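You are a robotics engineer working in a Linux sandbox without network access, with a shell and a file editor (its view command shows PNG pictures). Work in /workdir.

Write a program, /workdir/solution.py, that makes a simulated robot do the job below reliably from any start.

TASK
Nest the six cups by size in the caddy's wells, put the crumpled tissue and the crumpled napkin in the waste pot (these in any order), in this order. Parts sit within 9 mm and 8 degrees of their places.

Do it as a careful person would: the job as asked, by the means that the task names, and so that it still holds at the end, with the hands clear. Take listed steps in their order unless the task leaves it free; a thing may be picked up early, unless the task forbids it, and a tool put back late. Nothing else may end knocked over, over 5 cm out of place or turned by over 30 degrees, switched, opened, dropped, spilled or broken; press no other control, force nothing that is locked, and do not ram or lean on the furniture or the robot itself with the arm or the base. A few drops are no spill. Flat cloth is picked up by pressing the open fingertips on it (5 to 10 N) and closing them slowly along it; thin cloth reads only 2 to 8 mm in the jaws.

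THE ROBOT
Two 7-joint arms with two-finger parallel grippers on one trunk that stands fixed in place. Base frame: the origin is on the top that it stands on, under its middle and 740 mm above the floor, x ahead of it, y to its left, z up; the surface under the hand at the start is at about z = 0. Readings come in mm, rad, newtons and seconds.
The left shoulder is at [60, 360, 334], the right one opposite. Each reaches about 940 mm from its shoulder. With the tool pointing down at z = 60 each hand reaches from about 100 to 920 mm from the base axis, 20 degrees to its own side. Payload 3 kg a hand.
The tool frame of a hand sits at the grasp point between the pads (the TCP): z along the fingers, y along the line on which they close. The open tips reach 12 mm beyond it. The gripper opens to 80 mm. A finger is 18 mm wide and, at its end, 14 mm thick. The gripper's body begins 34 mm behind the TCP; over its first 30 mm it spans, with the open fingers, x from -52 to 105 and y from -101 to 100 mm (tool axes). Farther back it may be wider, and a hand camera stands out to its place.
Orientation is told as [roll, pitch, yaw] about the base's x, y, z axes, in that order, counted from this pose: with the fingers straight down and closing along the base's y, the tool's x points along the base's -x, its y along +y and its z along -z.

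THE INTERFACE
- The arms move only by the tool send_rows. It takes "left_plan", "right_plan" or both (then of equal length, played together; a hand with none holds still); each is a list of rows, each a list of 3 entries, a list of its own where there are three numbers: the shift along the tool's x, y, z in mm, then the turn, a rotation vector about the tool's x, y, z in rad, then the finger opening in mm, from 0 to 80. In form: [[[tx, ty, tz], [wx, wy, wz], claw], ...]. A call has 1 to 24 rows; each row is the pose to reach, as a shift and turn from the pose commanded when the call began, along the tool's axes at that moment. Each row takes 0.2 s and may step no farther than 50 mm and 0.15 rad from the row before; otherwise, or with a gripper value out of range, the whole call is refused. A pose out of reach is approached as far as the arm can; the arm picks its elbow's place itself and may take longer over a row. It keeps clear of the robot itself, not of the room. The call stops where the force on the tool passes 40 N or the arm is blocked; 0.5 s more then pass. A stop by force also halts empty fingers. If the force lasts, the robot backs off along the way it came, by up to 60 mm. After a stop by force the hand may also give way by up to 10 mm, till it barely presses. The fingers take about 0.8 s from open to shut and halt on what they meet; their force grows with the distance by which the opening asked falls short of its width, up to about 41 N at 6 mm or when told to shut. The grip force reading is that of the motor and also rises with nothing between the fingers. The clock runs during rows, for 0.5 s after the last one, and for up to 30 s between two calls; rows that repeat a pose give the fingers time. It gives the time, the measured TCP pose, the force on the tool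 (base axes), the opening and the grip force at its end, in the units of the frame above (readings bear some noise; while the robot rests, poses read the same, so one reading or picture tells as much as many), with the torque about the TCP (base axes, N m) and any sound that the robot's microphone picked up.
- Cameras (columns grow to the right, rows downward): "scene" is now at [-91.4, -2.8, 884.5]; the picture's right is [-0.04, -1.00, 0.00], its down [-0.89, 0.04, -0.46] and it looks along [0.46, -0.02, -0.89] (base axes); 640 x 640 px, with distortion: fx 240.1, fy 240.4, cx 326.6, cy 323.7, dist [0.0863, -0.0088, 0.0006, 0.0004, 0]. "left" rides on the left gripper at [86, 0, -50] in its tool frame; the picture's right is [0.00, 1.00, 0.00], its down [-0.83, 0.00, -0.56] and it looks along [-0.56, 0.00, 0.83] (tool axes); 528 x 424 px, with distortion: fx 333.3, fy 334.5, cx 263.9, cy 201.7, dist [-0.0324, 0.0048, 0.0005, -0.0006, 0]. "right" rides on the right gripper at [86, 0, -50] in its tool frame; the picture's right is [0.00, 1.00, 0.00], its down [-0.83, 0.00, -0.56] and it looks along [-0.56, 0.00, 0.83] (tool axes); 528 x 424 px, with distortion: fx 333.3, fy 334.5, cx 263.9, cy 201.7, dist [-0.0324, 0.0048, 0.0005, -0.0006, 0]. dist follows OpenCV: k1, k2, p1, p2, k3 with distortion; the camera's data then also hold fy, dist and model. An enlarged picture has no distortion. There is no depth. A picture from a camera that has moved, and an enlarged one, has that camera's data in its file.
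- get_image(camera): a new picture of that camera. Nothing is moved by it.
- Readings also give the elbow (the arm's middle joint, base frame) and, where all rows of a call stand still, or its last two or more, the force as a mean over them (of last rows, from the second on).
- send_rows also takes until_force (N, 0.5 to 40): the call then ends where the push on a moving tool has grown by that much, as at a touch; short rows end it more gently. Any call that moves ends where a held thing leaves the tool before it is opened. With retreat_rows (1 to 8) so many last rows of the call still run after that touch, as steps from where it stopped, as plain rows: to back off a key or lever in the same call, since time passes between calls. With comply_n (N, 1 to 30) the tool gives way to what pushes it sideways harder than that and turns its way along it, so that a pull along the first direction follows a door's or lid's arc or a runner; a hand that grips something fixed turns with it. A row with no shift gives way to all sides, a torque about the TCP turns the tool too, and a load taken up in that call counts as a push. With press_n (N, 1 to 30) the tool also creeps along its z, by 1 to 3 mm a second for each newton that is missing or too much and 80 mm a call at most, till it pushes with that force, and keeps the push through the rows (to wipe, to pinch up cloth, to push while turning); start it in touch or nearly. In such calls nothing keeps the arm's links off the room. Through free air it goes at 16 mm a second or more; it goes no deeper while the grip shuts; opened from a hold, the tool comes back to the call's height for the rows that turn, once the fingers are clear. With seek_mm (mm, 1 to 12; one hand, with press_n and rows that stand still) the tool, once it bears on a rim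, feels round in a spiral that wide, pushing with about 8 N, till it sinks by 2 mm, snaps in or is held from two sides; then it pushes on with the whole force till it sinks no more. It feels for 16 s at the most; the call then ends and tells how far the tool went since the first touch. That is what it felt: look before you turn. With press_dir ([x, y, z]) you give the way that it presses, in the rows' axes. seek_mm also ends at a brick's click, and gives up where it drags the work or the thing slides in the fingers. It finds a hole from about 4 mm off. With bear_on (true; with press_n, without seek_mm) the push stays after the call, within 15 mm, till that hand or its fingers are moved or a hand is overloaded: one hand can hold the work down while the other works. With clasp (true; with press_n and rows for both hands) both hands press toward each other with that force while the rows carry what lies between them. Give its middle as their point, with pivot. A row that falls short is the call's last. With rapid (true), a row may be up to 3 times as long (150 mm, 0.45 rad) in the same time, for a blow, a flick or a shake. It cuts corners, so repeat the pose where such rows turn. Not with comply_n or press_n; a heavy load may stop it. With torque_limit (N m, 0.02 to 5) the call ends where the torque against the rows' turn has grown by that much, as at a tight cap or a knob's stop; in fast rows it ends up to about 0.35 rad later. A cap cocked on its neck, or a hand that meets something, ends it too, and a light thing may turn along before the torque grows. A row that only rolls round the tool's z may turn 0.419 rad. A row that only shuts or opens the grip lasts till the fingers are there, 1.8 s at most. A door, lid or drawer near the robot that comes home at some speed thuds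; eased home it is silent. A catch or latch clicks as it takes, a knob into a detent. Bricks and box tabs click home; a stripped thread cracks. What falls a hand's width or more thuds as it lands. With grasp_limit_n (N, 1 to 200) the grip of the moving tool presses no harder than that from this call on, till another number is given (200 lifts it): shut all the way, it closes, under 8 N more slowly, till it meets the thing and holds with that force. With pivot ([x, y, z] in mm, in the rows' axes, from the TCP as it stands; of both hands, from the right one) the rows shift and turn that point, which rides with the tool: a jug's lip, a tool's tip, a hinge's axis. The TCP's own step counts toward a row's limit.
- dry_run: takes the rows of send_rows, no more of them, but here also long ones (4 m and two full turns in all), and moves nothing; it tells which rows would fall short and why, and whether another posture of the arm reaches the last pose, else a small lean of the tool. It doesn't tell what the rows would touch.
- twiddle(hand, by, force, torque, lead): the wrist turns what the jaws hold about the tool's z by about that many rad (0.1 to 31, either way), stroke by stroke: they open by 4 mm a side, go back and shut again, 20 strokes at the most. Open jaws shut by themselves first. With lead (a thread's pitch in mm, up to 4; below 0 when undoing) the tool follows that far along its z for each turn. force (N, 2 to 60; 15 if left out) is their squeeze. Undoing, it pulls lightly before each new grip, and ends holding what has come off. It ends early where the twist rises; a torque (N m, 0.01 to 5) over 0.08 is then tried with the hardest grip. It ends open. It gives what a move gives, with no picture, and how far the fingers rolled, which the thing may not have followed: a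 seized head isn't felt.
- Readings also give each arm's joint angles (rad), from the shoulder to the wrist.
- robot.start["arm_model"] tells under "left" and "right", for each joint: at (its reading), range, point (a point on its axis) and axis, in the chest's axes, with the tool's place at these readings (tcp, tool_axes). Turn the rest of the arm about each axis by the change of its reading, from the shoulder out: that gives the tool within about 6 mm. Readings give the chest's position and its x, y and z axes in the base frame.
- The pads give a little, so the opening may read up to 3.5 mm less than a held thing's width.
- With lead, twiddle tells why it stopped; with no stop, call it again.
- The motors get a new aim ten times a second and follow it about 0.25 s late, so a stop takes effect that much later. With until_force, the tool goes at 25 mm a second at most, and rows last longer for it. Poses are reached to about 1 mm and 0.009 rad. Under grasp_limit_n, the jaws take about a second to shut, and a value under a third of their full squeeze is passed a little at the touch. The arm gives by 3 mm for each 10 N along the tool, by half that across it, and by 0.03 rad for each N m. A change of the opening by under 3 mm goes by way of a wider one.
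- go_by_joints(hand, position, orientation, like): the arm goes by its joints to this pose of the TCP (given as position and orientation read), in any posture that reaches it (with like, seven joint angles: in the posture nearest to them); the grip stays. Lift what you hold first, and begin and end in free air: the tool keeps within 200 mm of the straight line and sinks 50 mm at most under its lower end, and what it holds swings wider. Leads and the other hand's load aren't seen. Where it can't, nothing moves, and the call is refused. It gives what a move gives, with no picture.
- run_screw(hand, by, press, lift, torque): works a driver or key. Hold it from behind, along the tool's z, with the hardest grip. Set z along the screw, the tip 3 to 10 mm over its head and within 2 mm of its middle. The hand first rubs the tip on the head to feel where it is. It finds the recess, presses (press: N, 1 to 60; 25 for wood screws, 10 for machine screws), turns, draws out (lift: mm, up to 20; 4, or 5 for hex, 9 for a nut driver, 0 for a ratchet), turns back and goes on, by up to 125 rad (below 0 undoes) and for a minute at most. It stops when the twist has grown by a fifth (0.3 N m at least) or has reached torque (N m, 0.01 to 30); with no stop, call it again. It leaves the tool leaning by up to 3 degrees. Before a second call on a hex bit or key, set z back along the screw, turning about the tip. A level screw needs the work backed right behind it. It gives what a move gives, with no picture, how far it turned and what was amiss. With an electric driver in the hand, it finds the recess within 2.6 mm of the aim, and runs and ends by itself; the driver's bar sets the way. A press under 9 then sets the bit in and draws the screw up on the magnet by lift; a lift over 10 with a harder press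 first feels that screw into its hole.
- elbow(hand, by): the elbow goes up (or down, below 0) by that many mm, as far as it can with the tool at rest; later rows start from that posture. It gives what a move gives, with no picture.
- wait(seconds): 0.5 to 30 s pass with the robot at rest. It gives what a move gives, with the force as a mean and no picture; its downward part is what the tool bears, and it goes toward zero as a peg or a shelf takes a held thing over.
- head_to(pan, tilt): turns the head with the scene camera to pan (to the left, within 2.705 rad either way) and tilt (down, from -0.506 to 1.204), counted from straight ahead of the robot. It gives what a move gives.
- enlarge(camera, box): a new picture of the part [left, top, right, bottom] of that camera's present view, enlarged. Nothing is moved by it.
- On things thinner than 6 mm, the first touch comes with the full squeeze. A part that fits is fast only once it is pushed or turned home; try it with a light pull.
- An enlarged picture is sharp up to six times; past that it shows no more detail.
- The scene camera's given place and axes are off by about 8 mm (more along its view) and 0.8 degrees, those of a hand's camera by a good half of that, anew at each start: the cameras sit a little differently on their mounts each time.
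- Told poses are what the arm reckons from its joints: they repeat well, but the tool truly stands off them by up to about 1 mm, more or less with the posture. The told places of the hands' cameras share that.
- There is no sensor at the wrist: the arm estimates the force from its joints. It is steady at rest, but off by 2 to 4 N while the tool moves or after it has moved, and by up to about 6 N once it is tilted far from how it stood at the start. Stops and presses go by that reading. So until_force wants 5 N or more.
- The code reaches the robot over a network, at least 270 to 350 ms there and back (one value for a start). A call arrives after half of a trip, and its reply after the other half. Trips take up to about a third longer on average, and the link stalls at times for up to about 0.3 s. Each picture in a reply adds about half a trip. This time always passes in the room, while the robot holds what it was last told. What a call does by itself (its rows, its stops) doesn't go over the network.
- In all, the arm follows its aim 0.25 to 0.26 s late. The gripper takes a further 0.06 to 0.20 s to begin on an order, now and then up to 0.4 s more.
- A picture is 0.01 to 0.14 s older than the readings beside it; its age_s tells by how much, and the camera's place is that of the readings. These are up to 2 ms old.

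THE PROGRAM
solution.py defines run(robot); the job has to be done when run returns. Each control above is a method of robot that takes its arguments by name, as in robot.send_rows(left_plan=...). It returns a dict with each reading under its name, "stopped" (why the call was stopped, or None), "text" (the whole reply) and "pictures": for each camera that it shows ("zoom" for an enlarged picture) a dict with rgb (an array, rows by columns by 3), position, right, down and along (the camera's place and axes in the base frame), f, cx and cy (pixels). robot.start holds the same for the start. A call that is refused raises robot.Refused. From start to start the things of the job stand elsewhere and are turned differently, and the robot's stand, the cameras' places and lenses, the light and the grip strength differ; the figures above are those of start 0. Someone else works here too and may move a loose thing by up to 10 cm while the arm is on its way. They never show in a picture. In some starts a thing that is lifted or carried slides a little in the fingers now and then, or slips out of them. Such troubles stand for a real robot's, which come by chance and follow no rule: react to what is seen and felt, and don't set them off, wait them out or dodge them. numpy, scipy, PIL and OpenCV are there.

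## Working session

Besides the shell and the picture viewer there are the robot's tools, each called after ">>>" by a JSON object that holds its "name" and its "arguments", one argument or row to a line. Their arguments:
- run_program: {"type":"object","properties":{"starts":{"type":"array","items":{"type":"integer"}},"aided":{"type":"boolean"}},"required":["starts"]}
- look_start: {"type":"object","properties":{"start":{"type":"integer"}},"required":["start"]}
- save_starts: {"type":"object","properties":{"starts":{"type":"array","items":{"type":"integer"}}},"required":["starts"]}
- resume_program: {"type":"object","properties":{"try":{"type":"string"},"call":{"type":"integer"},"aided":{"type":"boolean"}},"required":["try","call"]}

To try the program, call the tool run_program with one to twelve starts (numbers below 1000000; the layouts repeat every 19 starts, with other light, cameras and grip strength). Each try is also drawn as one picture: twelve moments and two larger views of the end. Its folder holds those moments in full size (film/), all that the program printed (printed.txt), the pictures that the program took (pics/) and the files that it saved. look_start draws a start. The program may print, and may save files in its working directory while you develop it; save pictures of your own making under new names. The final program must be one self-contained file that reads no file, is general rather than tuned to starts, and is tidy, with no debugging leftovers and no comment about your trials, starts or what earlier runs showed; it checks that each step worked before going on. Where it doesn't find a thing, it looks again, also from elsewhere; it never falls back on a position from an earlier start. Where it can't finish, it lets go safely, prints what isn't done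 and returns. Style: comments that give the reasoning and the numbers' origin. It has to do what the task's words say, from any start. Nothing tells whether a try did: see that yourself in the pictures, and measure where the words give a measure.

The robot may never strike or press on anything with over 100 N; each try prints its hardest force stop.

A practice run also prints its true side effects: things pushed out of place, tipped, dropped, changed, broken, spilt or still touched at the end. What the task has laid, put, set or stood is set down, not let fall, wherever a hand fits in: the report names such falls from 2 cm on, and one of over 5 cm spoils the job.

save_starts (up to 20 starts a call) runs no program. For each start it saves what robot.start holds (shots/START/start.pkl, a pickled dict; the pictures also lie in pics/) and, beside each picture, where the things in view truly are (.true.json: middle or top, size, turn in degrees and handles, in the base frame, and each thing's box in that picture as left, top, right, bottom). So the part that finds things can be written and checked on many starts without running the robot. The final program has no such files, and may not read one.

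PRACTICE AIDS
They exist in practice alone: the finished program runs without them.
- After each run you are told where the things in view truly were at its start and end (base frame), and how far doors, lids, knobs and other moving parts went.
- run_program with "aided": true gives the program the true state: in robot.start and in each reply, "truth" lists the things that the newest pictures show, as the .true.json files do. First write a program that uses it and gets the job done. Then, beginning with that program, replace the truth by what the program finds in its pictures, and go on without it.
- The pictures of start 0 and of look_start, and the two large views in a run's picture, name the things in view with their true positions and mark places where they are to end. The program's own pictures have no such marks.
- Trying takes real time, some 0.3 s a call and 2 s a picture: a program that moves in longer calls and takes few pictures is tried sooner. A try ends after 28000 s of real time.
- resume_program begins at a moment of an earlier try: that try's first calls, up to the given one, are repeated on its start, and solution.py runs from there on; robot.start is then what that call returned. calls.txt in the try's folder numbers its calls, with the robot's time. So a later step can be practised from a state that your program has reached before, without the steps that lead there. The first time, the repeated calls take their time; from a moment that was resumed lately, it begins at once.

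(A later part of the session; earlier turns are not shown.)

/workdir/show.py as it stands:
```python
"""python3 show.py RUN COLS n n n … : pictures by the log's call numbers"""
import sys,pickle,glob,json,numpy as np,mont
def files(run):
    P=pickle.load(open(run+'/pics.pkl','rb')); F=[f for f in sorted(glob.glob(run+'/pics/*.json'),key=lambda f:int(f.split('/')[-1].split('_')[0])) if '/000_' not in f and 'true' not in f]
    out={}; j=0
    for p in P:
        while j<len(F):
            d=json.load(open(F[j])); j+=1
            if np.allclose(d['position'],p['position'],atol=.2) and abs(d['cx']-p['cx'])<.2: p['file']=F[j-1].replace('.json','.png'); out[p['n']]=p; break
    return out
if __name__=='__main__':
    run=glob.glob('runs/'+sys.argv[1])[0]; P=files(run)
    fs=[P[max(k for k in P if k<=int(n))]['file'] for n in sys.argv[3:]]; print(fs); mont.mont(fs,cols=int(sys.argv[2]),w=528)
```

>>> {"name": "run_program", "arguments": {
  "starts": [471,490,400,401,402,403,404,405,406,407,408,409]
}}

```text
start 471: the program ran to its end; ended at 603 s after 295 calls; force stops 0; side effects: none; picture: runs/063_start471/film.png
truly, at the start (base frame, mm): cup caddy middle [201.0, 43.0, 35.0], turned 22.0 degrees; small used cup middle [189.0, -162.0, 34.0], turned -175.0 degrees; small used cup middle [531.0, 61.0, 34.0], turned 26.0 degrees; small used cup middle [425.0, -2.0, 34.0], turned -105.0 degrees; large used cup middle [292.0, 288.0, 78.0], turned -108.0 degrees; large used cup middle [511.0, 219.0, 78.0], turned -83.0 degrees; large used cup middle [465.0, -253.0, 78.0], turned 67.0 degrees; crumpled tissue middle [193.0, -263.0, 14.0], turned 140.0 degrees; waste pot top [276.0, 73.0, 14.0], turned 22.0 degrees; crumpled napkin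 middle [322.0, 447.0, 12.0], turned -49.0 degrees
truly, at the end (base frame, mm): cup caddy middle [201.0, 43.0, 35.0], turned 22.0 degrees; small used cup middle [202.0, 43.0, 67.0], turned 147.0 degrees; small used cup middle [202.0, 43.0, 57.0], turned 37.0 degrees; small used cup middle [202.0, 43.0, 48.0], turned -90.0 degrees; large used cup middle [128.0, 13.0, 123.0], turned -48.0 degrees; large used cup middle [128.0, 13.0, 105.0], turned -55.0 degrees; large used cup middle [128.0, 13.0, 92.0], turned 67.0 degrees; crumpled tissue middle [271.0, 70.0, 50.0], turned 117.0 degrees; waste pot top [276.0, 73.0, 14.0], turned 22.0 degrees; crumpled napkin middle [280.0, 77.0, 26.0], turned 167.0 degrees
The job is done.

start 490: the program ran to its end; ended at 591 s after 308 calls; force stops 0; side effects: none; picture: runs/063_start490/film.png
truly, at the start (base frame, mm): cup caddy middle [201.0, 43.0, 35.0], turned 22.0 degrees; small used cup middle [190.0, -162.0, 34.0], turned -175.0 degrees; small used cup middle [531.0, 61.0, 34.0], turned 26.0 degrees; small used cup middle [425.0, -2.0, 34.0], turned -105.0 degrees; large used cup middle [292.0, 288.0, 78.0], turned -108.0 degrees; large used cup middle [511.0, 219.0, 78.0], turned -83.0 degrees; large used cup middle [465.0, -253.0, 78.0], turned 67.0 degrees; crumpled tissue middle [193.0, -263.0, 14.0], turned 140.0 degrees; waste pot top [276.0, 73.0, 14.0], turned 22.0 degrees; crumpled napkin middle [322.0, 447.0, 12.0], turned -49.0 degrees
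truly, at the end (base frame, mm): cup caddy middle [201.0, 43.0, 35.0], turned 22.0 degrees; small used cup middle [202.0, 42.0, 68.0], turned -171.0 degrees; small used cup middle [202.0, 42.0, 59.0], turned 27.0 degrees; small used cup middle [202.0, 42.0, 48.0], turned -105.0 degrees; large used cup middle [128.0, 13.0, 122.0], turned -48.0 degrees; large used cup middle [128.0, 13.0, 108.0], turned -52.0 degrees; large used cup middle [128.0, 13.0, 92.0], turned 69.0 degrees; crumpled tissue middle [274.0, 72.0, 51.0], turned 117.0 degrees; waste pot top [276.0, 73.0, 14.0], turned 22.0 degrees; crumpled napkin middle [281.0, 78.0, 26.0], turned 171.0 degrees
Setback: the small cup is no longer where it was.
The job is done.

start 400: the program ran to its end; ended at 637 s after 344 calls; force stops 0; side effects: none; picture: runs/063_start400/film.png
truly, at the start (base frame, mm): cup caddy middle [325.0, -100.0, 35.0], turned -90.0 degrees; small used cup middle [167.0, -220.0, 34.0], turned 20.0 degrees; small used cup middle [591.0, -97.0, 34.0], turned 71.0 degrees; small used cup middle [444.0, -240.0, 34.0], turned -76.0 degrees; large used cup middle [163.0, 124.0, 78.0], turned -160.0 degrees; large used cup middle [533.0, 105.0, 78.0], turned 142.0 degrees; large used cup middle [340.0, -310.0, 78.0], turned -84.0 degrees; crumpled tissue middle [310.0, -413.0, 14.0], turned 25.0 degrees; waste pot top [325.0, -181.0, 14.0], turned -90.0 degrees; crumpled napkin middle [298.0, 326.0, 12.0], turned 133.0 degrees
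truly, at the end (base frame, mm): cup caddy middle [325.0, -99.0, 35.0], turned -90.0 degrees; small used cup middle [327.0, -100.0, 69.0], turned -84.0 degrees; small used cup middle [327.0, -100.0, 48.0], turned 68.0 degrees; small used cup middle [327.0, -100.0, 57.0], turned -76.0 degrees; large used cup middle [326.0, -21.0, 118.0], turned 159.0 degrees; large used cup middle [326.0, -21.0, 92.0], turned 141.0 degrees; large used cup middle [326.0, -21.0, 105.0], turned -39.0 degrees; crumpled tissue middle [324.0, -164.0, 46.0], turned 96.0 degrees; waste pot top [325.0, -180.0, 14.0], turned -90.0 degrees; crumpled napkin middle [326.0, -197.0, 26.0], turned 42.0 degrees
The job is done.

start 401: the program ran to its end; ended at 580 s after 300 calls; force stops 0; side effects: none; picture: runs/063_start401/film.png
truly, at the start (base frame, mm): cup caddy middle [314.0, -122.0, 35.0], turned -94.0 degrees; small used cup middle [191.0, -242.0, 34.0], turned -31.0 degrees; small used cup middle [532.0, -53.0, 34.0], turned 80.0 degrees; small used cup middle [442.0, -85.0, 34.0], turned -173.0 degrees; large used cup middle [208.0, 155.0, 78.0], turned 44.0 degrees; large used cup middle [475.0, 122.0, 78.0], turned 106.0 degrees; large used cup middle [488.0, -292.0, 78.0], turned 83.0 degrees; crumpled tissue middle [352.0, -359.0, 14.0], turned -58.0 degrees; waste pot top [308.0, -203.0, 14.0], turned -94.0 degrees; crumpled napkin middle [387.0, 287.0, 12.0], turned -100.0 degrees
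truly, at the end (base frame, mm): cup caddy middle [314.0, -122.0, 35.0], turned -94.0 degrees; small used cup middle [314.0, -120.0, 70.0], turned -31.0 degrees; small used cup middle [314.0, -120.0, 58.0], turned 85.0 degrees; small used cup middle [314.0, -120.0, 48.0], turned -171.0 degrees; large used cup middle [320.0, -43.0, 119.0], turned 14.0 degrees; large used cup middle [320.0, -43.0, 106.0], turned 105.0 degrees; large used cup middle [320.0, -43.0, 92.0], turned 85.0 degrees; crumpled tissue middle [335.0, -192.0, 31.0], turned 139.0 degrees; waste pot top [308.0, -203.0, 14.0], turned -94.0 degrees; crumpled napkin middle [305.0, -214.0, 26.0], turned -148.0 degrees
The job is done.

start 402: the program ran to its end; ended at 622 s after 307 calls; force stops 0; side effects: none; picture: runs/063_start402/film.png
truly, at the start (base frame, mm): cup caddy middle [278.0, -61.0, 35.0], turned -103.0 degrees; small used cup middle [356.0, -318.0, 34.0], turned 103.0 degrees; small used cup middle [419.0, -112.0, 34.0], turned 69.0 degrees; small used cup middle [525.0, -75.0, 34.0], turned -83.0 degrees; large used cup middle [130.0, 159.0, 78.0], turned -41.0 degrees; large used cup middle [473.0, 105.0, 78.0], turned -110.0 degrees; large used cup middle [502.0, -288.0, 78.0], turned -4.0 degrees; crumpled tissue middle [263.0, -433.0, 14.0], turned 112.0 degrees; waste pot top [260.0, -140.0, 14.0], turned -103.0 degrees; crumpled napkin middle [401.0, 309.0, 12.0], turned 35.0 degrees
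truly, at the end (base frame, mm): cup caddy middle [278.0, -61.0, 35.0], turned -103.0 degrees; small used cup middle [278.0, -59.0, 68.0], turned 118.0 degrees; small used cup middle [278.0, -59.0, 48.0], turned 67.0 degrees; small used cup middle [278.0, -59.0, 59.0], turned -80.0 degrees; large used cup middle [295.0, 16.0, 118.0], turned -56.0 degrees; large used cup middle [295.0, 16.0, 105.0], turned -111.0 degrees; large used cup middle [295.0, 16.0, 92.0], turned -2.0 degrees; crumpled tissue middle [266.0, -120.0, 33.0], turned -134.0 degrees; waste pot top [260.0, -140.0, 14.0], turned -103.0 degrees; crumpled napkin middle [255.0, -155.0, 26.0], turned -69.0 degrees
Setback: the large cup is no longer where it was.
The job is done.

start 403: the program ran to its end; ended at 639 s after 347 calls; force stops 0; side effects: none; picture: runs/063_start403/film.png
truly, at the start (base frame, mm): cup caddy middle [312.0, -26.0, 35.0], turned -114.0 degrees; small used cup middle [111.0, -125.0, 34.0], turned 1.0 degrees; small used cup middle [557.0, -3.0, 34.0], turned -108.0 degrees; small used cup middle [513.0, -135.0, 34.0], turned 75.0 degrees; large used cup middle [132.0, 98.0, 78.0], turned 74.0 degrees; large used cup middle [502.0, 182.0, 78.0], turned -177.0 degrees; large used cup middle [394.0, -298.0, 78.0], turned -29.0 degrees; crumpled tissue middle [256.0, -205.0, 14.0], turned -140.0 degrees; waste pot top [279.0, -100.0, 14.0], turned -114.0 degrees; crumpled napkin middle [233.0, 301.0, 12.0], turned -124.0 degrees
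truly, at the end (base frame, mm): cup caddy middle [312.0, -26.0, 35.0], turned -114.0 degrees; small used cup middle [314.0, -25.0, 66.0], turned 3.0 degrees; small used cup middle [314.0, -25.0, 57.0], turned -105.0 degrees; small used cup middle [314.0, -25.0, 48.0], turned 75.0 degrees; large used cup middle [346.0, 47.0, 105.0], turned 76.0 degrees; large used cup middle [346.0, 47.0, 92.0], turned -176.0 degrees; large used cup middle [346.0, 47.0, 121.0], turned -29.0 degrees; crumpled tissue middle [286.0, -83.0, 51.0], turned -22.0 degrees; waste pot top [279.0, -100.0, 14.0], turned -114.0 degrees; crumpled napkin middle [280.0, -103.0, 26.0], turned -67.0 degrees
Setback: the place for the large cup is not to be seen.
The job is done.

start 404: the program ran to its end; ended at 659 s after 352 calls; force stops 0; side effects: none; picture: runs/063_start404/film.png
truly, at the start (base frame, mm): cup caddy middle [186.0, -82.0, 35.0], turned -176.0 degrees; small used cup middle [110.0, -220.0, 34.0], turned 123.0 degrees; small used cup middle [388.0, -30.0, 34.0], turned -132.0 degrees; small used cup middle [459.0, -134.0, 34.0], turned 111.0 degrees; large used cup middle [294.0, 131.0, 78.0], turned -64.0 degrees; large used cup middle [484.0, 158.0, 78.0], turned 151.0 degrees; large used cup middle [354.0, -257.0, 78.0], turned 164.0 degrees; crumpled tissue middle [210.0, -266.0, 14.0], turned 164.0 degrees; waste pot top [105.0, -87.0, 14.0], turned -176.0 degrees; crumpled napkin middle [215.0, 268.0, 12.0], turned 54.0 degrees
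truly, at the end (base frame, mm): cup caddy middle [186.0, -82.0, 35.0], turned -176.0 degrees; small used cup middle [186.0, -82.0, 66.0], turned -32.0 degrees; small used cup middle [186.0, -82.0, 48.0], turned -139.0 degrees; small used cup middle [186.0, -82.0, 57.0], turned 113.0 degrees; large used cup middle [265.0, -77.0, 124.0], turned -64.0 degrees; large used cup middle [265.0, -77.0, 92.0], turned 158.0 degrees; large used cup middle [265.0, -77.0, 107.0], turned 163.0 degrees; crumpled tissue middle [123.0, -85.0, 52.0], turned -170.0 degrees; waste pot top [105.0, -88.0, 14.0], turned -176.0 degrees; crumpled napkin middle [102.0, -86.0, 26.0], turned 78.0 degrees
The job is done.

start 405: the program ran to its end; ended at 577 s after 292 calls; force stops 0; side effects: none; picture: runs/063_start405/film.png
truly, at the start (base frame, mm): cup caddy middle [321.0, -12.0, 35.0], turned 64.0 degrees; small used cup middle [122.0, -90.0, 34.0], turned 176.0 degrees; small used cup middle [513.0, 49.0, 34.0], turned -127.0 degrees; small used cup middle [486.0, -134.0, 34.0], turned 34.0 degrees; large used cup middle [106.0, 141.0, 78.0], turned -134.0 degrees; large used cup middle [577.0, 172.0, 78.0], turned 170.0 degrees; large used cup middle [332.0, -246.0, 78.0], turned 146.0 degrees; waste pot top [357.0, 60.0, 14.0], turned 64.0 degrees; crumpled napkin middle [314.0, 345.0, 12.0], turned -117.0 degrees
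truly, at the end (base frame, mm): cup caddy middle [321.0, -12.0, 35.0], turned 64.0 degrees; small used cup middle [321.0, -14.0, 68.0], turned 102.0 degrees; small used cup middle [321.0, -14.0, 57.0], turned -129.0 degrees; small used cup middle [321.0, -14.0, 48.0], turned 33.0 degrees; large used cup middle [286.0, -83.0, 122.0], turned -163.0 degrees; large used cup middle [286.0, -83.0, 92.0], turned 167.0 degrees; large used cup middle [286.0, -83.0, 107.0], turned 146.0 degrees; crumpled tissue middle [351.0, 41.0, 47.0], turned 60.0 degrees; waste pot top [357.0, 60.0, 14.0], turned 64.0 degrees; crumpled napkin middle [356.0, 63.0, 26.0], turned 108.0 degrees
The job is done.

start 406: the program ran to its end; ended at 629 s after 335 calls; force stops 0; side effects: none; picture: runs/063_start406/film.png
truly, at the start (base frame, mm): cup caddy middle [283.0, 4.0, 35.0], turned -94.0 degrees; small used cup middle [164.0, -144.0, 34.0], turned -69.0 degrees; small used cup middle [427.0, -52.0, 34.0], turned -99.0 degrees; small used cup middle [531.0, -14.0, 34.0], turned -152.0 degrees; large used cup middle [198.0, 239.0, 78.0], turned -61.0 degrees; large used cup middle [631.0, 148.0, 78.0], turned -40.0 degrees; large used cup middle [434.0, -255.0, 78.0], turned -18.0 degrees; crumpled tissue middle [287.0, -258.0, 14.0], turned -148.0 degrees; waste pot top [277.0, -76.0, 14.0], turned -94.0 degrees; crumpled napkin middle [509.0, 236.0, 12.0], turned 122.0 degrees
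truly, at the end (base frame, mm): cup caddy middle [283.0, 4.0, 35.0], turned -94.0 degrees; small used cup middle [282.0, 6.0, 69.0], turned -141.0 degrees; small used cup middle [282.0, 6.0, 48.0], turned -96.0 degrees; small used cup middle [282.0, 6.0, 57.0], turned -150.0 degrees; large used cup middle [289.0, 83.0, 117.0], turned -61.0 degrees; large used cup middle [289.0, 83.0, 104.0], turned -25.0 degrees; large used cup middle [289.0, 83.0, 92.0], turned -21.0 degrees; crumpled tissue middle [279.0, -60.0, 52.0], turned -109.0 degrees; waste pot top [277.0, -76.0, 14.0], turned -94.0 degrees; crumpled napkin middle [276.0, -83.0, 26.0], turned 88.0 degrees
The job is done.

start 407: the program ran to its end; ended at 930 s after 583 calls; force stops 6, the hardest at 58 N; side effects: none; picture: runs/063_start407/film.png
truly, at the start (base frame, mm): cup caddy middle [263.0, 58.0, 35.0], turned -88.0 degrees; small used cup middle [272.0, -240.0, 34.0], turned -179.0 degrees; small used cup middle [413.0, 139.0, 34.0], turned -71.0 degrees; small used cup middle [408.0, -85.0, 34.0], turned 35.0 degrees; large used cup middle [229.0, 326.0, 78.0], turned -122.0 degrees; large used cup middle [471.0, 273.0, 78.0], turned -89.0 degrees; large used cup middle [392.0, -212.0, 78.0], turned 92.0 degrees; crumpled tissue middle [258.0, -335.0, 14.0], turned 167.0 degrees; waste pot top [266.0, -23.0, 14.0], turned -88.0 degrees; crumpled napkin middle [360.0, 298.0, 12.0], turned 111.0 degrees
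truly, at the end (base frame, mm): cup caddy middle [263.0, 58.0, 35.0], turned -88.0 degrees; small used cup middle [262.0, 58.0, 70.0], turned 118.0 degrees; small used cup middle [261.0, 58.0, 48.0], turned -68.0 degrees; small used cup middle [261.0, 58.0, 60.0], turned 30.0 degrees; large used cup middle [260.0, 137.0, 122.0], turned -122.0 degrees; large used cup middle [260.0, 137.0, 107.0], turned -60.0 degrees; large used cup middle [260.0, 137.0, 92.0], turned 89.0 degrees; crumpled tissue middle [273.0, -5.0, 32.0], turned -79.0 degrees; waste pot top [266.0, -23.0, 14.0], turned -88.0 degrees; crumpled napkin middle [266.0, -39.0, 26.0], turned -6.0 degrees
Setback: the waste pot is not to be seen.
Setback: the waste pot is not to be seen.
Setback: the right arm has no clear way to set the paper wad down.
The job is done.

start 408: the program ran to its end; ended at 605 s after 293 calls; force stops 0; side effects: none; picture: runs/063_start408/film.png
truly, at the start (base frame, mm): cup caddy middle [227.0, -39.0, 35.0], turned -94.0 degrees; small used cup middle [246.0, -251.0, 34.0], turned 82.0 degrees; small used cup middle [599.0, 18.0, 34.0], turned -10.0 degrees; small used cup middle [395.0, -7.0, 34.0], turned -177.0 degrees; large used cup middle [331.0, 190.0, 78.0], turned 168.0 degrees; large used cup middle [516.0, 264.0, 78.0], turned 152.0 degrees; large used cup middle [417.0, -206.0, 78.0], turned -99.0 degrees; crumpled tissue middle [378.0, -348.0, 14.0], turned 72.0 degrees; waste pot top [222.0, -120.0, 14.0], turned -94.0 degrees; crumpled napkin middle [366.0, 321.0, 12.0], turned 118.0 degrees
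truly, at the end (base frame, mm): cup caddy middle [227.0, -39.0, 35.0], turned -94.0 degrees; small used cup middle [228.0, -39.0, 69.0], turned 83.0 degrees; small used cup middle [228.0, -39.0, 59.0], turned -5.0 degrees; small used cup middle [228.0, -39.0, 48.0], turned -171.0 degrees; large used cup middle [232.0, 40.0, 107.0], turned 169.0 degrees; large used cup middle [232.0, 40.0, 120.0], turned 152.0 degrees; large used cup middle [232.0, 40.0, 92.0], turned -98.0 degrees; crumpled tissue middle [215.0, -104.0, 31.0], turned 177.0 degrees; waste pot top [222.0, -120.0, 14.0], turned -94.0 degrees; crumpled napkin middle [223.0, -136.0, 26.0], turned 71.0 degrees
The job is done.

start 409: the program ran to its end; ended at 1423 s after 1076 calls; force stops 0; side effects: none; picture: runs/063_start409/film.png
truly, at the start (base frame, mm): cup caddy middle [366.0, -40.0, 35.0], turned -87.0 degrees; small used cup middle [343.0, -313.0, 34.0], turned 10.0 degrees; small used cup middle [552.0, 0.0, 34.0], turned 81.0 degrees; small used cup middle [542.0, -96.0, 34.0], turned 168.0 degrees; large used cup middle [206.0, 187.0, 78.0], turned 51.0 degrees; large used cup middle [544.0, 176.0, 78.0], turned -158.0 degrees; large used cup middle [471.0, -281.0, 78.0], turned 58.0 degrees; crumpled tissue middle [211.0, -308.0, 14.0], turned -74.0 degrees; waste pot top [370.0, -121.0, 14.0], turned -87.0 degrees; crumpled napkin middle [405.0, 281.0, 12.0], turned -145.0 degrees
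truly, at the end (base frame, mm): cup caddy middle [366.0, -41.0, 35.0], turned -87.0 degrees; small used cup middle [367.0, -42.0, 70.0], turned 53.0 degrees; small used cup middle [367.0, -42.0, 58.0], turned 78.0 degrees; small used cup middle [367.0, -42.0, 48.0], turned 170.0 degrees; large used cup middle [363.0, 37.0, 121.0], turned 66.0 degrees; large used cup middle [363.0, 37.0, 108.0], turned -157.0 degrees; large used cup middle [363.0, 37.0, 92.0], turned 51.0 degrees; crumpled tissue middle [375.0, -98.0, 30.0], turned 14.0 degrees; waste pot top [370.0, -122.0, 14.0], turned -87.0 degrees; crumpled napkin middle [373.0, -137.0, 26.0], turned 104.0 degrees
Setback: the wad hasn't stayed in the pot.
Setback: the paper wad is no longer where it was.
Setback: no further paper wad is to be seen.
Setback: no further paper wad is to be seen.
Setback: no arm has a clear way to a paper wad.
Setback: no arm has a clear way to a paper wad.
Setback: no arm has a clear way to a paper wad.
Setback: no arm has a clear way to a paper wad.
Not done: only 1 of the 2 paper wads are in the caddy.
The job could not be finished and checked.
```

```bash
cd /workdir; grep -v "score\|contrast\|survey" runs/063_start407/log.txt | awk '/paper wad at/{f=1} f' | cut -c1-210 | head -70
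```

```text
 494.6 #262 plan left paper wad at [358. 299.] cost 9.7 pick yaw 0.26 lean 0.30 room 30 place yaw -1.54 lean [0.  0.2] z 53 room 13 refusals 0 spot None
 502.6 #264 seen paper wad [360.  298.5] err None
 502.6 #265 plan left paper wad at [360. 298.] cost 9.6 pick yaw 0.52 lean 0.30 room 39 place yaw -1.54 lean [0.  0.2] z 53 room 13 refusals 0 spot None
 508.3 #268 seen paper wad [359. 299.] err None
 515.0 #273 wad gap 37.8 alike 0.95 
 523.9 #277 plan left paper wad at [359. 299.] cost 6.4 pick yaw -1.54 lean 0.20 room 126 place yaw -1.53 lean [0.  0.2] z 53 room 13 refusals 0 spot None
 529.1 #281 pot edge 22 points, [1.54 1.64]
 534.7 #284 pot gap 37.8 z 53.0 short 0.4 off [-0.2  0.1 -0.1]
 541.9 #289 pot change [3186, 2485, 1811, 1036]
 551.9 #295 plan right paper wad at [ 256. -334.] cost 13.3 pick yaw -0.26 lean 0.45 room 33 place yaw 1.60 lean [-0.  -0.2] z 62 room 14 refusals 0 spot None
 560.3 #297 seen paper wad [ 257.  -334.5] err None
 560.3 #298 plan right paper wad at [ 257. -334.] cost 10.6 pick yaw 0.00 lean 0.45 room 33 place yaw 1.60 lean [-0.  -0.2] z 62 room 14 refusals 0 spot None
 566.4 #301 seen paper wad [ 258.5 -335. ] err None
 573.2 #306 wad gap 33.2 alike 0.96 
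 586.9 #311 dry right of 7: right hand would fall short: row 6, 7 (row 6: the arm would meet the other arm; short by 31.0 mm and 0.419 rad; another posture of the arm reaches the last pose)
 586.9 #312 dry right of 6: right hand would fall short: row 5, 6 (row 5: the arm would meet the other arm; short by 17.0 mm and 0.035 rad; another posture of the arm reaches the last pose)
 586.9 #313 dry right of 7: right hand would fall short: row 6, 7 (row 6: the arm would meet the other arm; short by 21.0 mm and 0.297 rad; another posture of the arm reaches the last pose)
 586.9 #314 dry right of 7: right hand would fall short: row 6, 7 (row 6: the arm would meet the other arm; short by 27.0 mm and 0.367 rad; another posture of the arm reaches the last pose)
 586.9 #315 dry right of 6: right hand would fall short: row 5, 6 (row 5: the arm would meet the other arm; short by 13.0 mm and 0.035 rad; another posture of the arm reaches the last pose)
 586.9 #316 dry right of 7: right hand would fall short: row 6, 7 (row 6: the arm would meet the other arm; short by 32.0 mm and 0.436 rad; another posture of the arm reaches the last pose)
 586.9 #317 dry right of 7: right hand would fall short: row 6, 7 (row 6: the arm would meet the other arm; short by 12.0 mm and 0.157 rad; another posture of the arm reaches the last pose)
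 586.9 #318 dry right of 6: right hand would fall short: row 5, 6 (row 5: the arm would meet the other arm; short by 23.0 mm and 0.052 rad; no clear posture reaches the last pose from here; it does with the too
 586.9 #319 dry right of 7: right hand would fall short: row 6, 7 (row 6: the arm would meet the other arm; short by 16.0 mm and 0.227 rad; another posture of the arm reaches the last pose)
 586.9 #320 dry right of 6: right hand would fall short: row 5, 6 (row 5: the arm would meet the other arm; short by 20.0 mm and 0.052 rad; another posture of the arm reaches the last pose)
 586.9 #321 dry right of 7: right hand would fall short: row 6, 7 (row 6: the arm would meet the other arm; short by 24.0 mm and 0.332 rad; another posture of the arm reaches the last pose)
 586.9 #322 dry right of 7: right hand would fall short: row 6, 7 (row 6: the arm would meet the other arm; short by 37.0 mm and 0.524 rad; another posture of the arm reaches the last pose)
 586.9 #323 plan right paper wad at [ 258. -335.] cost 27.0 pick yaw 1.59 lean -0.20 room 92 place yaw 4.75 lean [-0.12 -0.  ] z 70 room 8 refusals 12 spot None
 606.6 #327 STOP send_rows stopped in row 8 (right hand): the force on the tool passed its limit at 57 N (the readings are from after the stop); the commanded pose is now the measured one
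 606.6 #327 short right goal [256.7 211.7 109. ] now [261.2 217.6 150.3]: stopped in row 8 (right hand): the force on the tool passed its limit at 57 N (the readings are from after the stop); the commanded pose
 606.6 #328 pot edge 30 points, [-0.06  0.01]
 609.0 #331 dry right of 5: right hand would fall short: row 4, 5 (row 4: the arm would meet the other arm; short by 1.0 mm and 0.192 rad; another posture of the arm reaches the last pose)
 609.0 #332 dry right of 7: right hand would fall short: row 4, 5, 6, 7 (row 4: the arm would meet the other arm; short by 0.0 mm and 0.942 rad; another posture of the arm reaches the last pose)
 609.0 #333 dry right of 5: right hand would fall short: row 4, 5 (row 4: the arm would meet the other arm; short by 0.0 mm and 0.14 rad; another posture of the arm reaches the last pose)
 609.0 #334 dry right of 5: right hand would fall short: row 4, 5 (row 4: the arm would meet the other arm; short by 0.0 mm and 0.105 rad; another posture of the arm reaches the last pose)
 609.0 #335 dry right of 7: right hand would fall short: row 4, 5, 6, 7 (row 4: the arm would meet the other arm; short by 0.0 mm and 0.96 rad; another posture of the arm reaches the last pose)
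 609.0 #336 dry right of 5: right hand would fall short: row 4, 5 (row 4: the arm would meet the other arm; short by 1.0 mm and 0.262 rad; another posture of the arm reaches the last pose)
 609.0 #337 dry right of 5: right hand would fall short: row 5 (row 5: the arm would meet the other arm; short by 188.0 mm and 0.035 rad; another posture of the arm reaches the last pose)
 609.0 #338 dry right of 7: right hand would fall short: row 4, 5, 6, 7 (row 4: the arm would meet the other arm; short by 0.0 mm and 0.96 rad; no clear posture reaches the last pose from here; it does with the
 609.0 #339 dry right of 5: right hand would fall short: row 5 (row 5: the arm would meet the other arm; short by 179.0 mm and 0.017 rad; another posture of the arm reaches the last pose)
 609.0 #340 dry right of 5: right hand would fall short: row 4, 5 (row 4: the arm would meet the other arm; short by 1.0 mm and 0.244 rad; another posture of the arm reaches the last pose)
 609.0 #341 dry right of 7: right hand would fall short: row 4, 5, 6, 7 (row 4: the arm would meet the other arm; short by 0.0 mm and 0.96 rad; another posture of the arm reaches the last pose)
 609.0 #342 dry right of 5: right hand would fall short: row 4, 5 (row 4: the arm would meet the other arm; short by 0.0 mm and 0.192 rad; another posture of the arm reaches the last pose)
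 609.0 #343 plan right paper wad at [ 258. -335.] cost 38.6 pick yaw 4.75 lean 0.00 room 107 place yaw 4.75 lean [-0.12 -0.  ] z 70 room 8 refusals 12 spot None
 618.5 #346 STOP send_rows stopped in row 8 (right hand): the force on the tool passed its limit at 40 N (the readings are from after the stop); the commanded pose is now the measured one
 618.5 #346 short right goal [256.7 211.7 109. ] now [259.5 217.3 151.8]: stopped in row 8 (right hand): the force on the tool passed its limit at 40 N (the readings are from after the stop); the commanded pose
 618.5 #347 pot edge 30 points, [-0.05 -0.  ]
 620.9 #350 dry right of 5: right hand would fall short: row 4, 5 (row 4: the arm would meet the other arm; short by 0.0 mm and 0.192 rad; another posture of the arm reaches the last pose)
 620.9 #351 dry right of 7: right hand would fall short: row 4, 5, 6, 7 (row 4: the arm would meet the other arm; short by 0.0 mm and 0.942 rad; another posture of the arm reaches the last pose)
 620.9 #352 dry right of 5: right hand would fall short: row 4, 5 (row 4: the arm would meet the other arm; short by 0.0 mm and 0.14 rad; another posture of the arm reaches the last pose)
 620.9 #353 dry right of 5: right hand would fall short: row 4, 5 (row 4: the arm would meet the other arm; short by 0.0 mm and 0.105 rad; another posture of the arm reaches the last pose)
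 620.9 #354 dry right of 7: right hand would fall short: row 4, 5, 6, 7 (row 4: the arm would meet the other arm; short by 0.0 mm and 0.96 rad; another posture of the arm reaches the last pose)
 620.9 #355 dry right of 5: right hand would fall short: row 4, 5 (row 4: the arm would meet the other arm; short by 0.0 mm and 0.279 rad; another posture of the arm reaches the last pose)
 620.9 #356 dry right of 5: right hand would fall short: row 5 (row 5: the arm would meet the other arm; short by 182.0 mm and 0.035 rad; another posture of the arm reaches the last pose)
 620.9 #357 dry right of 7: right hand would fall short: row 4, 5, 6, 7 (row 4: the arm would meet the other arm; short by 0.0 mm and 0.96 rad; no clear posture reaches the last pose from here; it does with the
 620.9 #358 dry right of 5: right hand would fall short: row 5 (row 5: the arm would meet the other arm; short by 176.0 mm and 0.035 rad; another posture of the arm reaches the last pose)
 620.9 #359 dry right of 5: right hand would fall short: row 4, 5 (row 4: the arm would meet the other arm; short by 1.0 mm and 0.244 rad; another posture of the arm reaches the last pose)
 620.9 #360 dry right of 7: right hand would fall short: row 4, 5, 6, 7 (row 4: the arm would meet the other arm; short by 0.0 mm and 0.96 rad; another posture of the arm reaches the last pose)
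 620.9 #361 dry right of 5: right hand would fall short: row 4, 5 (row 4: the arm would meet the other arm; short by 0.0 mm and 0.209 rad; another posture of the arm reaches the last pose)
 620.9 #362 plan right paper wad at [ 258. -335.] cost 38.5 pick yaw 4.75 lean 0.00 room 107 place yaw 4.75 lean [-0.12 -0.  ] z 70 room 8 refusals 12 spot None
 630.5 #365 STOP send_rows stopped in row 8 (right hand): the force on the tool passed its limit at 47 N (the readings are from after the stop); the commanded pose is now the measured one
 630.5 #365 short right goal [256.7 211.7 109. ] now [259.3 219.  152.5]: stopped in row 8 (right hand): the force on the tool passed its limit at 47 N (the readings are from after the stop); the commanded pose
 630.5 #366 pot edge 30 points, [-0.03  0.  ]
 630.5 #366 move setback: the waste pot is not to be seen
 633.1 #368 plan right paper wad at [ 258. -335.] cost 7.0 pick yaw 4.75 lean -0.03 room 113 place yaw 0.00 lean [0.  0.3] z 17 room 39 refusals 0 spot [440.   0.]
 655.2 #375 Setback: the waste pot is not to be seen.
 666.5 #382 plan right paper wad at [440.   0.] cost 9.8 pick yaw 0.00 lean 0.30 room 39 place yaw 1.60 lean [-0.  -0.2] z 62 room 14 refusals 0 spot None
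 675.4 #384 seen paper wad [443.  -1.] err None
 675.4 #385 plan right paper wad at [443.  -1.] cost 8.7 pick yaw -0.26 lean 0.15 room 25 place yaw 1.60 lean [-0.  -0.2] z 62 room 14 refusals 0 spot None
 681.8 #388 seen paper wad [441.5  -0.5] err None
 688.8 #393 wad gap 34.0 alike 0.93 
```

```bash
cd /workdir; grep -v "score\|contrast" runs/063_start409/log.txt | awk '/paper wad at/{f=1} f' | cut -c1-190 | head -42; grep -h "pot gap\|pot change" runs/063_*/log.txt | cut -c8-90
```

```text
 423.8 #214 plan right paper wad at [404. 278.] cost 6.9 pick yaw 3.67 lean 0.15 room 33 place yaw 1.60 lean [-0. -0.] z 48 room 11 refusals 0 spot None
 438.4 #217 seen paper wad [407. 282.] err None
 438.4 #218 plan right paper wad at [407. 282.] cost 7.9 pick yaw 3.40 lean 0.15 room 42 place yaw 1.60 lean [-0. -0.] z 48 room 11 refusals 0 spot None
 445.1 #221 wad core 1.00
 445.1 #221 seen paper wad [407. 282.] err None
 452.2 #226 wad gap 34.6 alike 0.92 
 460.7 #230 plan right paper wad at [407. 282.] cost 5.4 pick yaw 1.60 lean 0.00 room 120 place yaw 1.61 lean [-0. -0.] z 48 room 10 refusals 0 spot None
 465.8 #234 pot edge 16 points, [1.88 2.15]
 471.7 #237 short right goal [ 371.6 -140.9   48. ] now [ 371.1 -138.7   52.7]: stopped in row 1 (right hand): the force on the tool changed by as much as was asked; the commanded pose now l
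 471.7 #237 pot gap 32.7 z 52.7 short 0.0 off [-0.5  2.2  4.7]
 478.6 #242 pot change [1558, 696, 380, 137]
 483.0 #243 move setback: the wad hasn't stayed in the pot
 483.0 #243 Setback: the wad hasn't stayed in the pot.
 497.8 #250 searching
 502.6 #253 searching
 507.8 #256 searching
 513.2 #259 searching
 519.6 #262 searching
 531.2 #267 searching
 536.5 #270 searching
 541.6 #273 searching
 547.2 #276 searching
 553.7 #279 searching
 565.1 #284 searching
 570.2 #287 searching
 575.4 #290 searching
 580.9 #293 searching
 587.4 #296 searching
 598.3 #301 searching
 603.4 #304 searching
 608.5 #307 searching
 614.1 #310 searching
 621.0 #313 searching
 628.1 #315 survey caddy [368. -42.] -88 err None p[ 214 -316]
 628.1 #316 plan right paper wad at [ 214. -316.] cost 16.9 pick yaw -0.00 lean 0.60 room 23 place yaw 1.60 lean [-0.  -0.1] z 53 room 15 refusals 0 spot None
 632.6 #318 seen paper wad [ 211.5 -311. ] err None
 632.6 #319 dry right of 6: right hand would fall short: row 2, 3 (row 2: the arm would meet the robot's body; short by 193.0 mm and 0.0 rad; another posture of the arm reaches the last pose
 632.6 #320 plan right paper wad at [ 212. -311.] cost 20.0 pick yaw 0.79 lean 0.60 room 23 place yaw 1.60 lean [-0.  -0.1] z 53 room 15 refusals 1 spot None
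 639.5 #323 seen paper wad [ 207. -310.] err None
 646.4 #328 wad gap 39.8 alike 0.96 
 654.0 #332 plan right paper wad at [ 207. -310.] cost 9.5 pick yaw 1.60 lean -0.10 room 131 place yaw 1.61 lean [-0.  -0.1] z 53 room 15 refusals 0 spot None
 659.4 #336 pot edge 18 points, [2.01 2.3 ]
#291 pot gap 34.4 z 53.1 short -0.2 off [0.1 0.3 0.3]
#296 pot change [2475, 1934, 1581, 1000]
#324 pot gap 33.0 z 61.9 short -0.2 off [-0.  -0.1 -0.2]
#329 pot change [3239, 2726, 2276, 1811]
#245 pot gap 34.2 z 52.9 short 0.2 off [-0.6 -0.4 -0.3]
#250 pot change [3079, 2287, 1859, 1369]
#282 pot gap 32.5 z 56.9 short -0.5 off [ 0.2  0.2 -0.2]
#287 pot change [1879, 1360, 1200, 1115]
#252 pot gap 36.5 z 52.8 short -0.1 off [ 0.4  0.1 -0.4]
#257 pot change [3879, 3289, 2749, 1663]
#287 pot gap 34.0 z 62.2 short 0.3 off [-0.5 -0.6  0.4]
#292 pot change [3072, 2466, 2011, 1510]
#285 pot gap 37.0 z 51.1 short -0.5 off [ 0.4 -0.   0.5]
#290 pot change [3566, 2486, 1574, 802]
#329 pot gap 38.5 z 62.2 short -0.4 off [-0.2 -0.   0.5]
#334 pot change [2991, 2661, 2360, 1921]
#297 pot gap 38.0 z 51.7 short -0.2 off [0.1 0.2 0.1]
#302 pot change [3225, 2321, 1743, 847]
#334 pot gap 33.1 z 62.0 short -0.2 off [-0.2  0.   0. ]
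#339 pot change [1909, 1494, 1367, 1181]
#241 pot gap 36.6 z 53.1 short -0.2 off [-0.   0.   0.2]
#246 pot change [3597, 2410, 1517, 835]
#274 pot gap 33.6 z 56.9 short -0.3 off [ 0.2 -0.3 -0.3]
#279 pot change [3269, 2226, 1837, 1424]
#281 pot gap 32.8 z 53.1 short -0.3 off [-0.2 -0.2  0.2]
#286 pot change [3343, 2510, 1521, 779]
#317 pot gap 32.2 z 57.2 short 0.2 off [ 0.7 -0.2  0.5]
#322 pot change [3012, 2192, 1734, 1358]
#284 pot gap 37.8 z 53.0 short 0.4 off [-0.2  0.1 -0.1]
#289 pot change [3186, 2485, 1811, 1036]
#565 pot gap 33.1 z 56.8 short 0.2 off [-0.2 -0.2 -0.5]
#570 pot change [2768, 2057, 1645, 1248]
#238 pot gap 35.4 z 53.0 short -0.5 off [ 0.1 -0.4 -0.1]
#243 pot change [2364, 2054, 1709, 1343]
#273 pot gap 38.9 z 57.1 short -0.1 off [ 0.1 -0.1  0.2]
#278 pot change [2837, 2360, 2032, 1511]
#237 pot gap 32.7 z 52.7 short 0.0 off [-0.5  2.2  4.7]
#242 pot change [1558, 696, 380, 137]
#339 pot gap 39.8 z 55.8 short 0.0 off [-0.   1.   2.8]
#344 pot change [2618, 1894, 1622, 1449]
#236 pot gap 33.9 z 53.0 short -0.7 off [-0.  -0.5  0. ]
#241 pot change [2593, 1497, 958, 476]
#276 pot gap 38.8 z 57.2 short -0.5 off [-0.   0.   0.5]
#281 pot change [3414, 2565, 2103, 1344]
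#248 pot gap 34.3 z 52.9 short 0.8 off [-0.4  0.4 -0.2]
#253 pot change [2156, 1318, 824, 445]
#289 pot gap 38.7 z 56.9 short 0.3 off [-0.   0.2 -0.2]
#294 pot change [2910, 2347, 1803, 1286]
```

```bash
cd /workdir; grep "caddy score" runs/063_start407/log.txt | awk '$1>520' | head -12; grep -h "caddy score [lr]" runs/06[23]_*/log.txt runs/059_*/log.txt runs/054_*/log.txt | awk '{print $NF}' | sort -n | head -30 | tr '\n' ' '; grep -B14 -A3 "move setback" runs/063_start403/log.txt | grep -v "contrast" | cut -c1-170; python3 show.py 063_start407 3 310 328 276 >/dev/null; cp m.png m2.png;  python3 show.py 063_start409 3 232 242 344
```

```text
 523.9 #276 caddy score left 0.88
 551.9 #294 caddy score scene 1.09
 582.7 #309 caddy score right 0.75
 609.0 #330 caddy score right 0.65
 620.9 #349 caddy score right 0.65
 666.5 #381 caddy score scene 1.10
 697.8 #396 caddy score right 0.78
 724.8 #425 caddy score right 0.65
 739.1 #451 caddy score right 0.65
 781.4 #489 caddy score scene 1.09
 819.0 #505 caddy score right 0.77
 856.7 #542 caddy score scene 1.10
0.65 0.65 0.65 0.65 0.65 0.65 0.67 0.68 0.75 0.75 0.75 0.77 0.77 0.78 0.78 0.78 0.79 0.82 0.83 0.83 0.83 0.84 0.85 0.85 0.86 0.86 0.86 0.86 0.87 0.87  339.5 #171 hold slid 0.0 gap 54.0
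 339.5 #171 mouth (([344.1,  45.6]), ([-3.2, -0.1]), (-1.5), (0.44))
 339.5 #172 caddy score right 0.67
 343.0 #174 plan right large cup at [132.  98.] cost 0.6 pick yaw 1.05 lean 0.15 room 218 place yaw 1.05 lean [0.   0.15] z 180 room 37 refusals 0 spot None
 345.3 #176 hold slid -2.0 gap 54.0
 345.3 #176 mouth None
 345.3 #177 caddy score right 0.75
 345.3 #178 plan right large cup at [132.  98.] cost 0.5 pick yaw 1.05 lean 0.15 room 206 place yaw 1.05 lean [0.   0.15] z 180 room 37 refusals 0 spot None
 348.5 #180 hold slid 0.0 gap 54.0
 348.5 #180 mouth None
 348.5 #181 caddy score right 0.68
 348.5 #182 plan right large cup at [132.  98.] cost 0.5 pick yaw 1.05 lean 0.15 room 204 place yaw 1.05 lean [0.   0.15] z 180 room 37 refusals 0 spot None
 348.5 #182 move setback: the place for the large cup is not to be seen
 348.5 #183 plan right large cup at [132.  98.] cost 4.3 pick yaw 1.05 lean 0.15 room 204 place yaw 1.05 lean [0.   0.15] z 152 room 87 refusals 0 spot [520. -40.]
 361.1 #188 Setback: the place for the large cup is not to be seen.
 368.9 #193 caddy score scene 1.04
['runs/063_start409/pics/274_right.png', 'runs/063_start409/pics/284_right.png', 'runs/063_start409/pics/393_right.png']
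```

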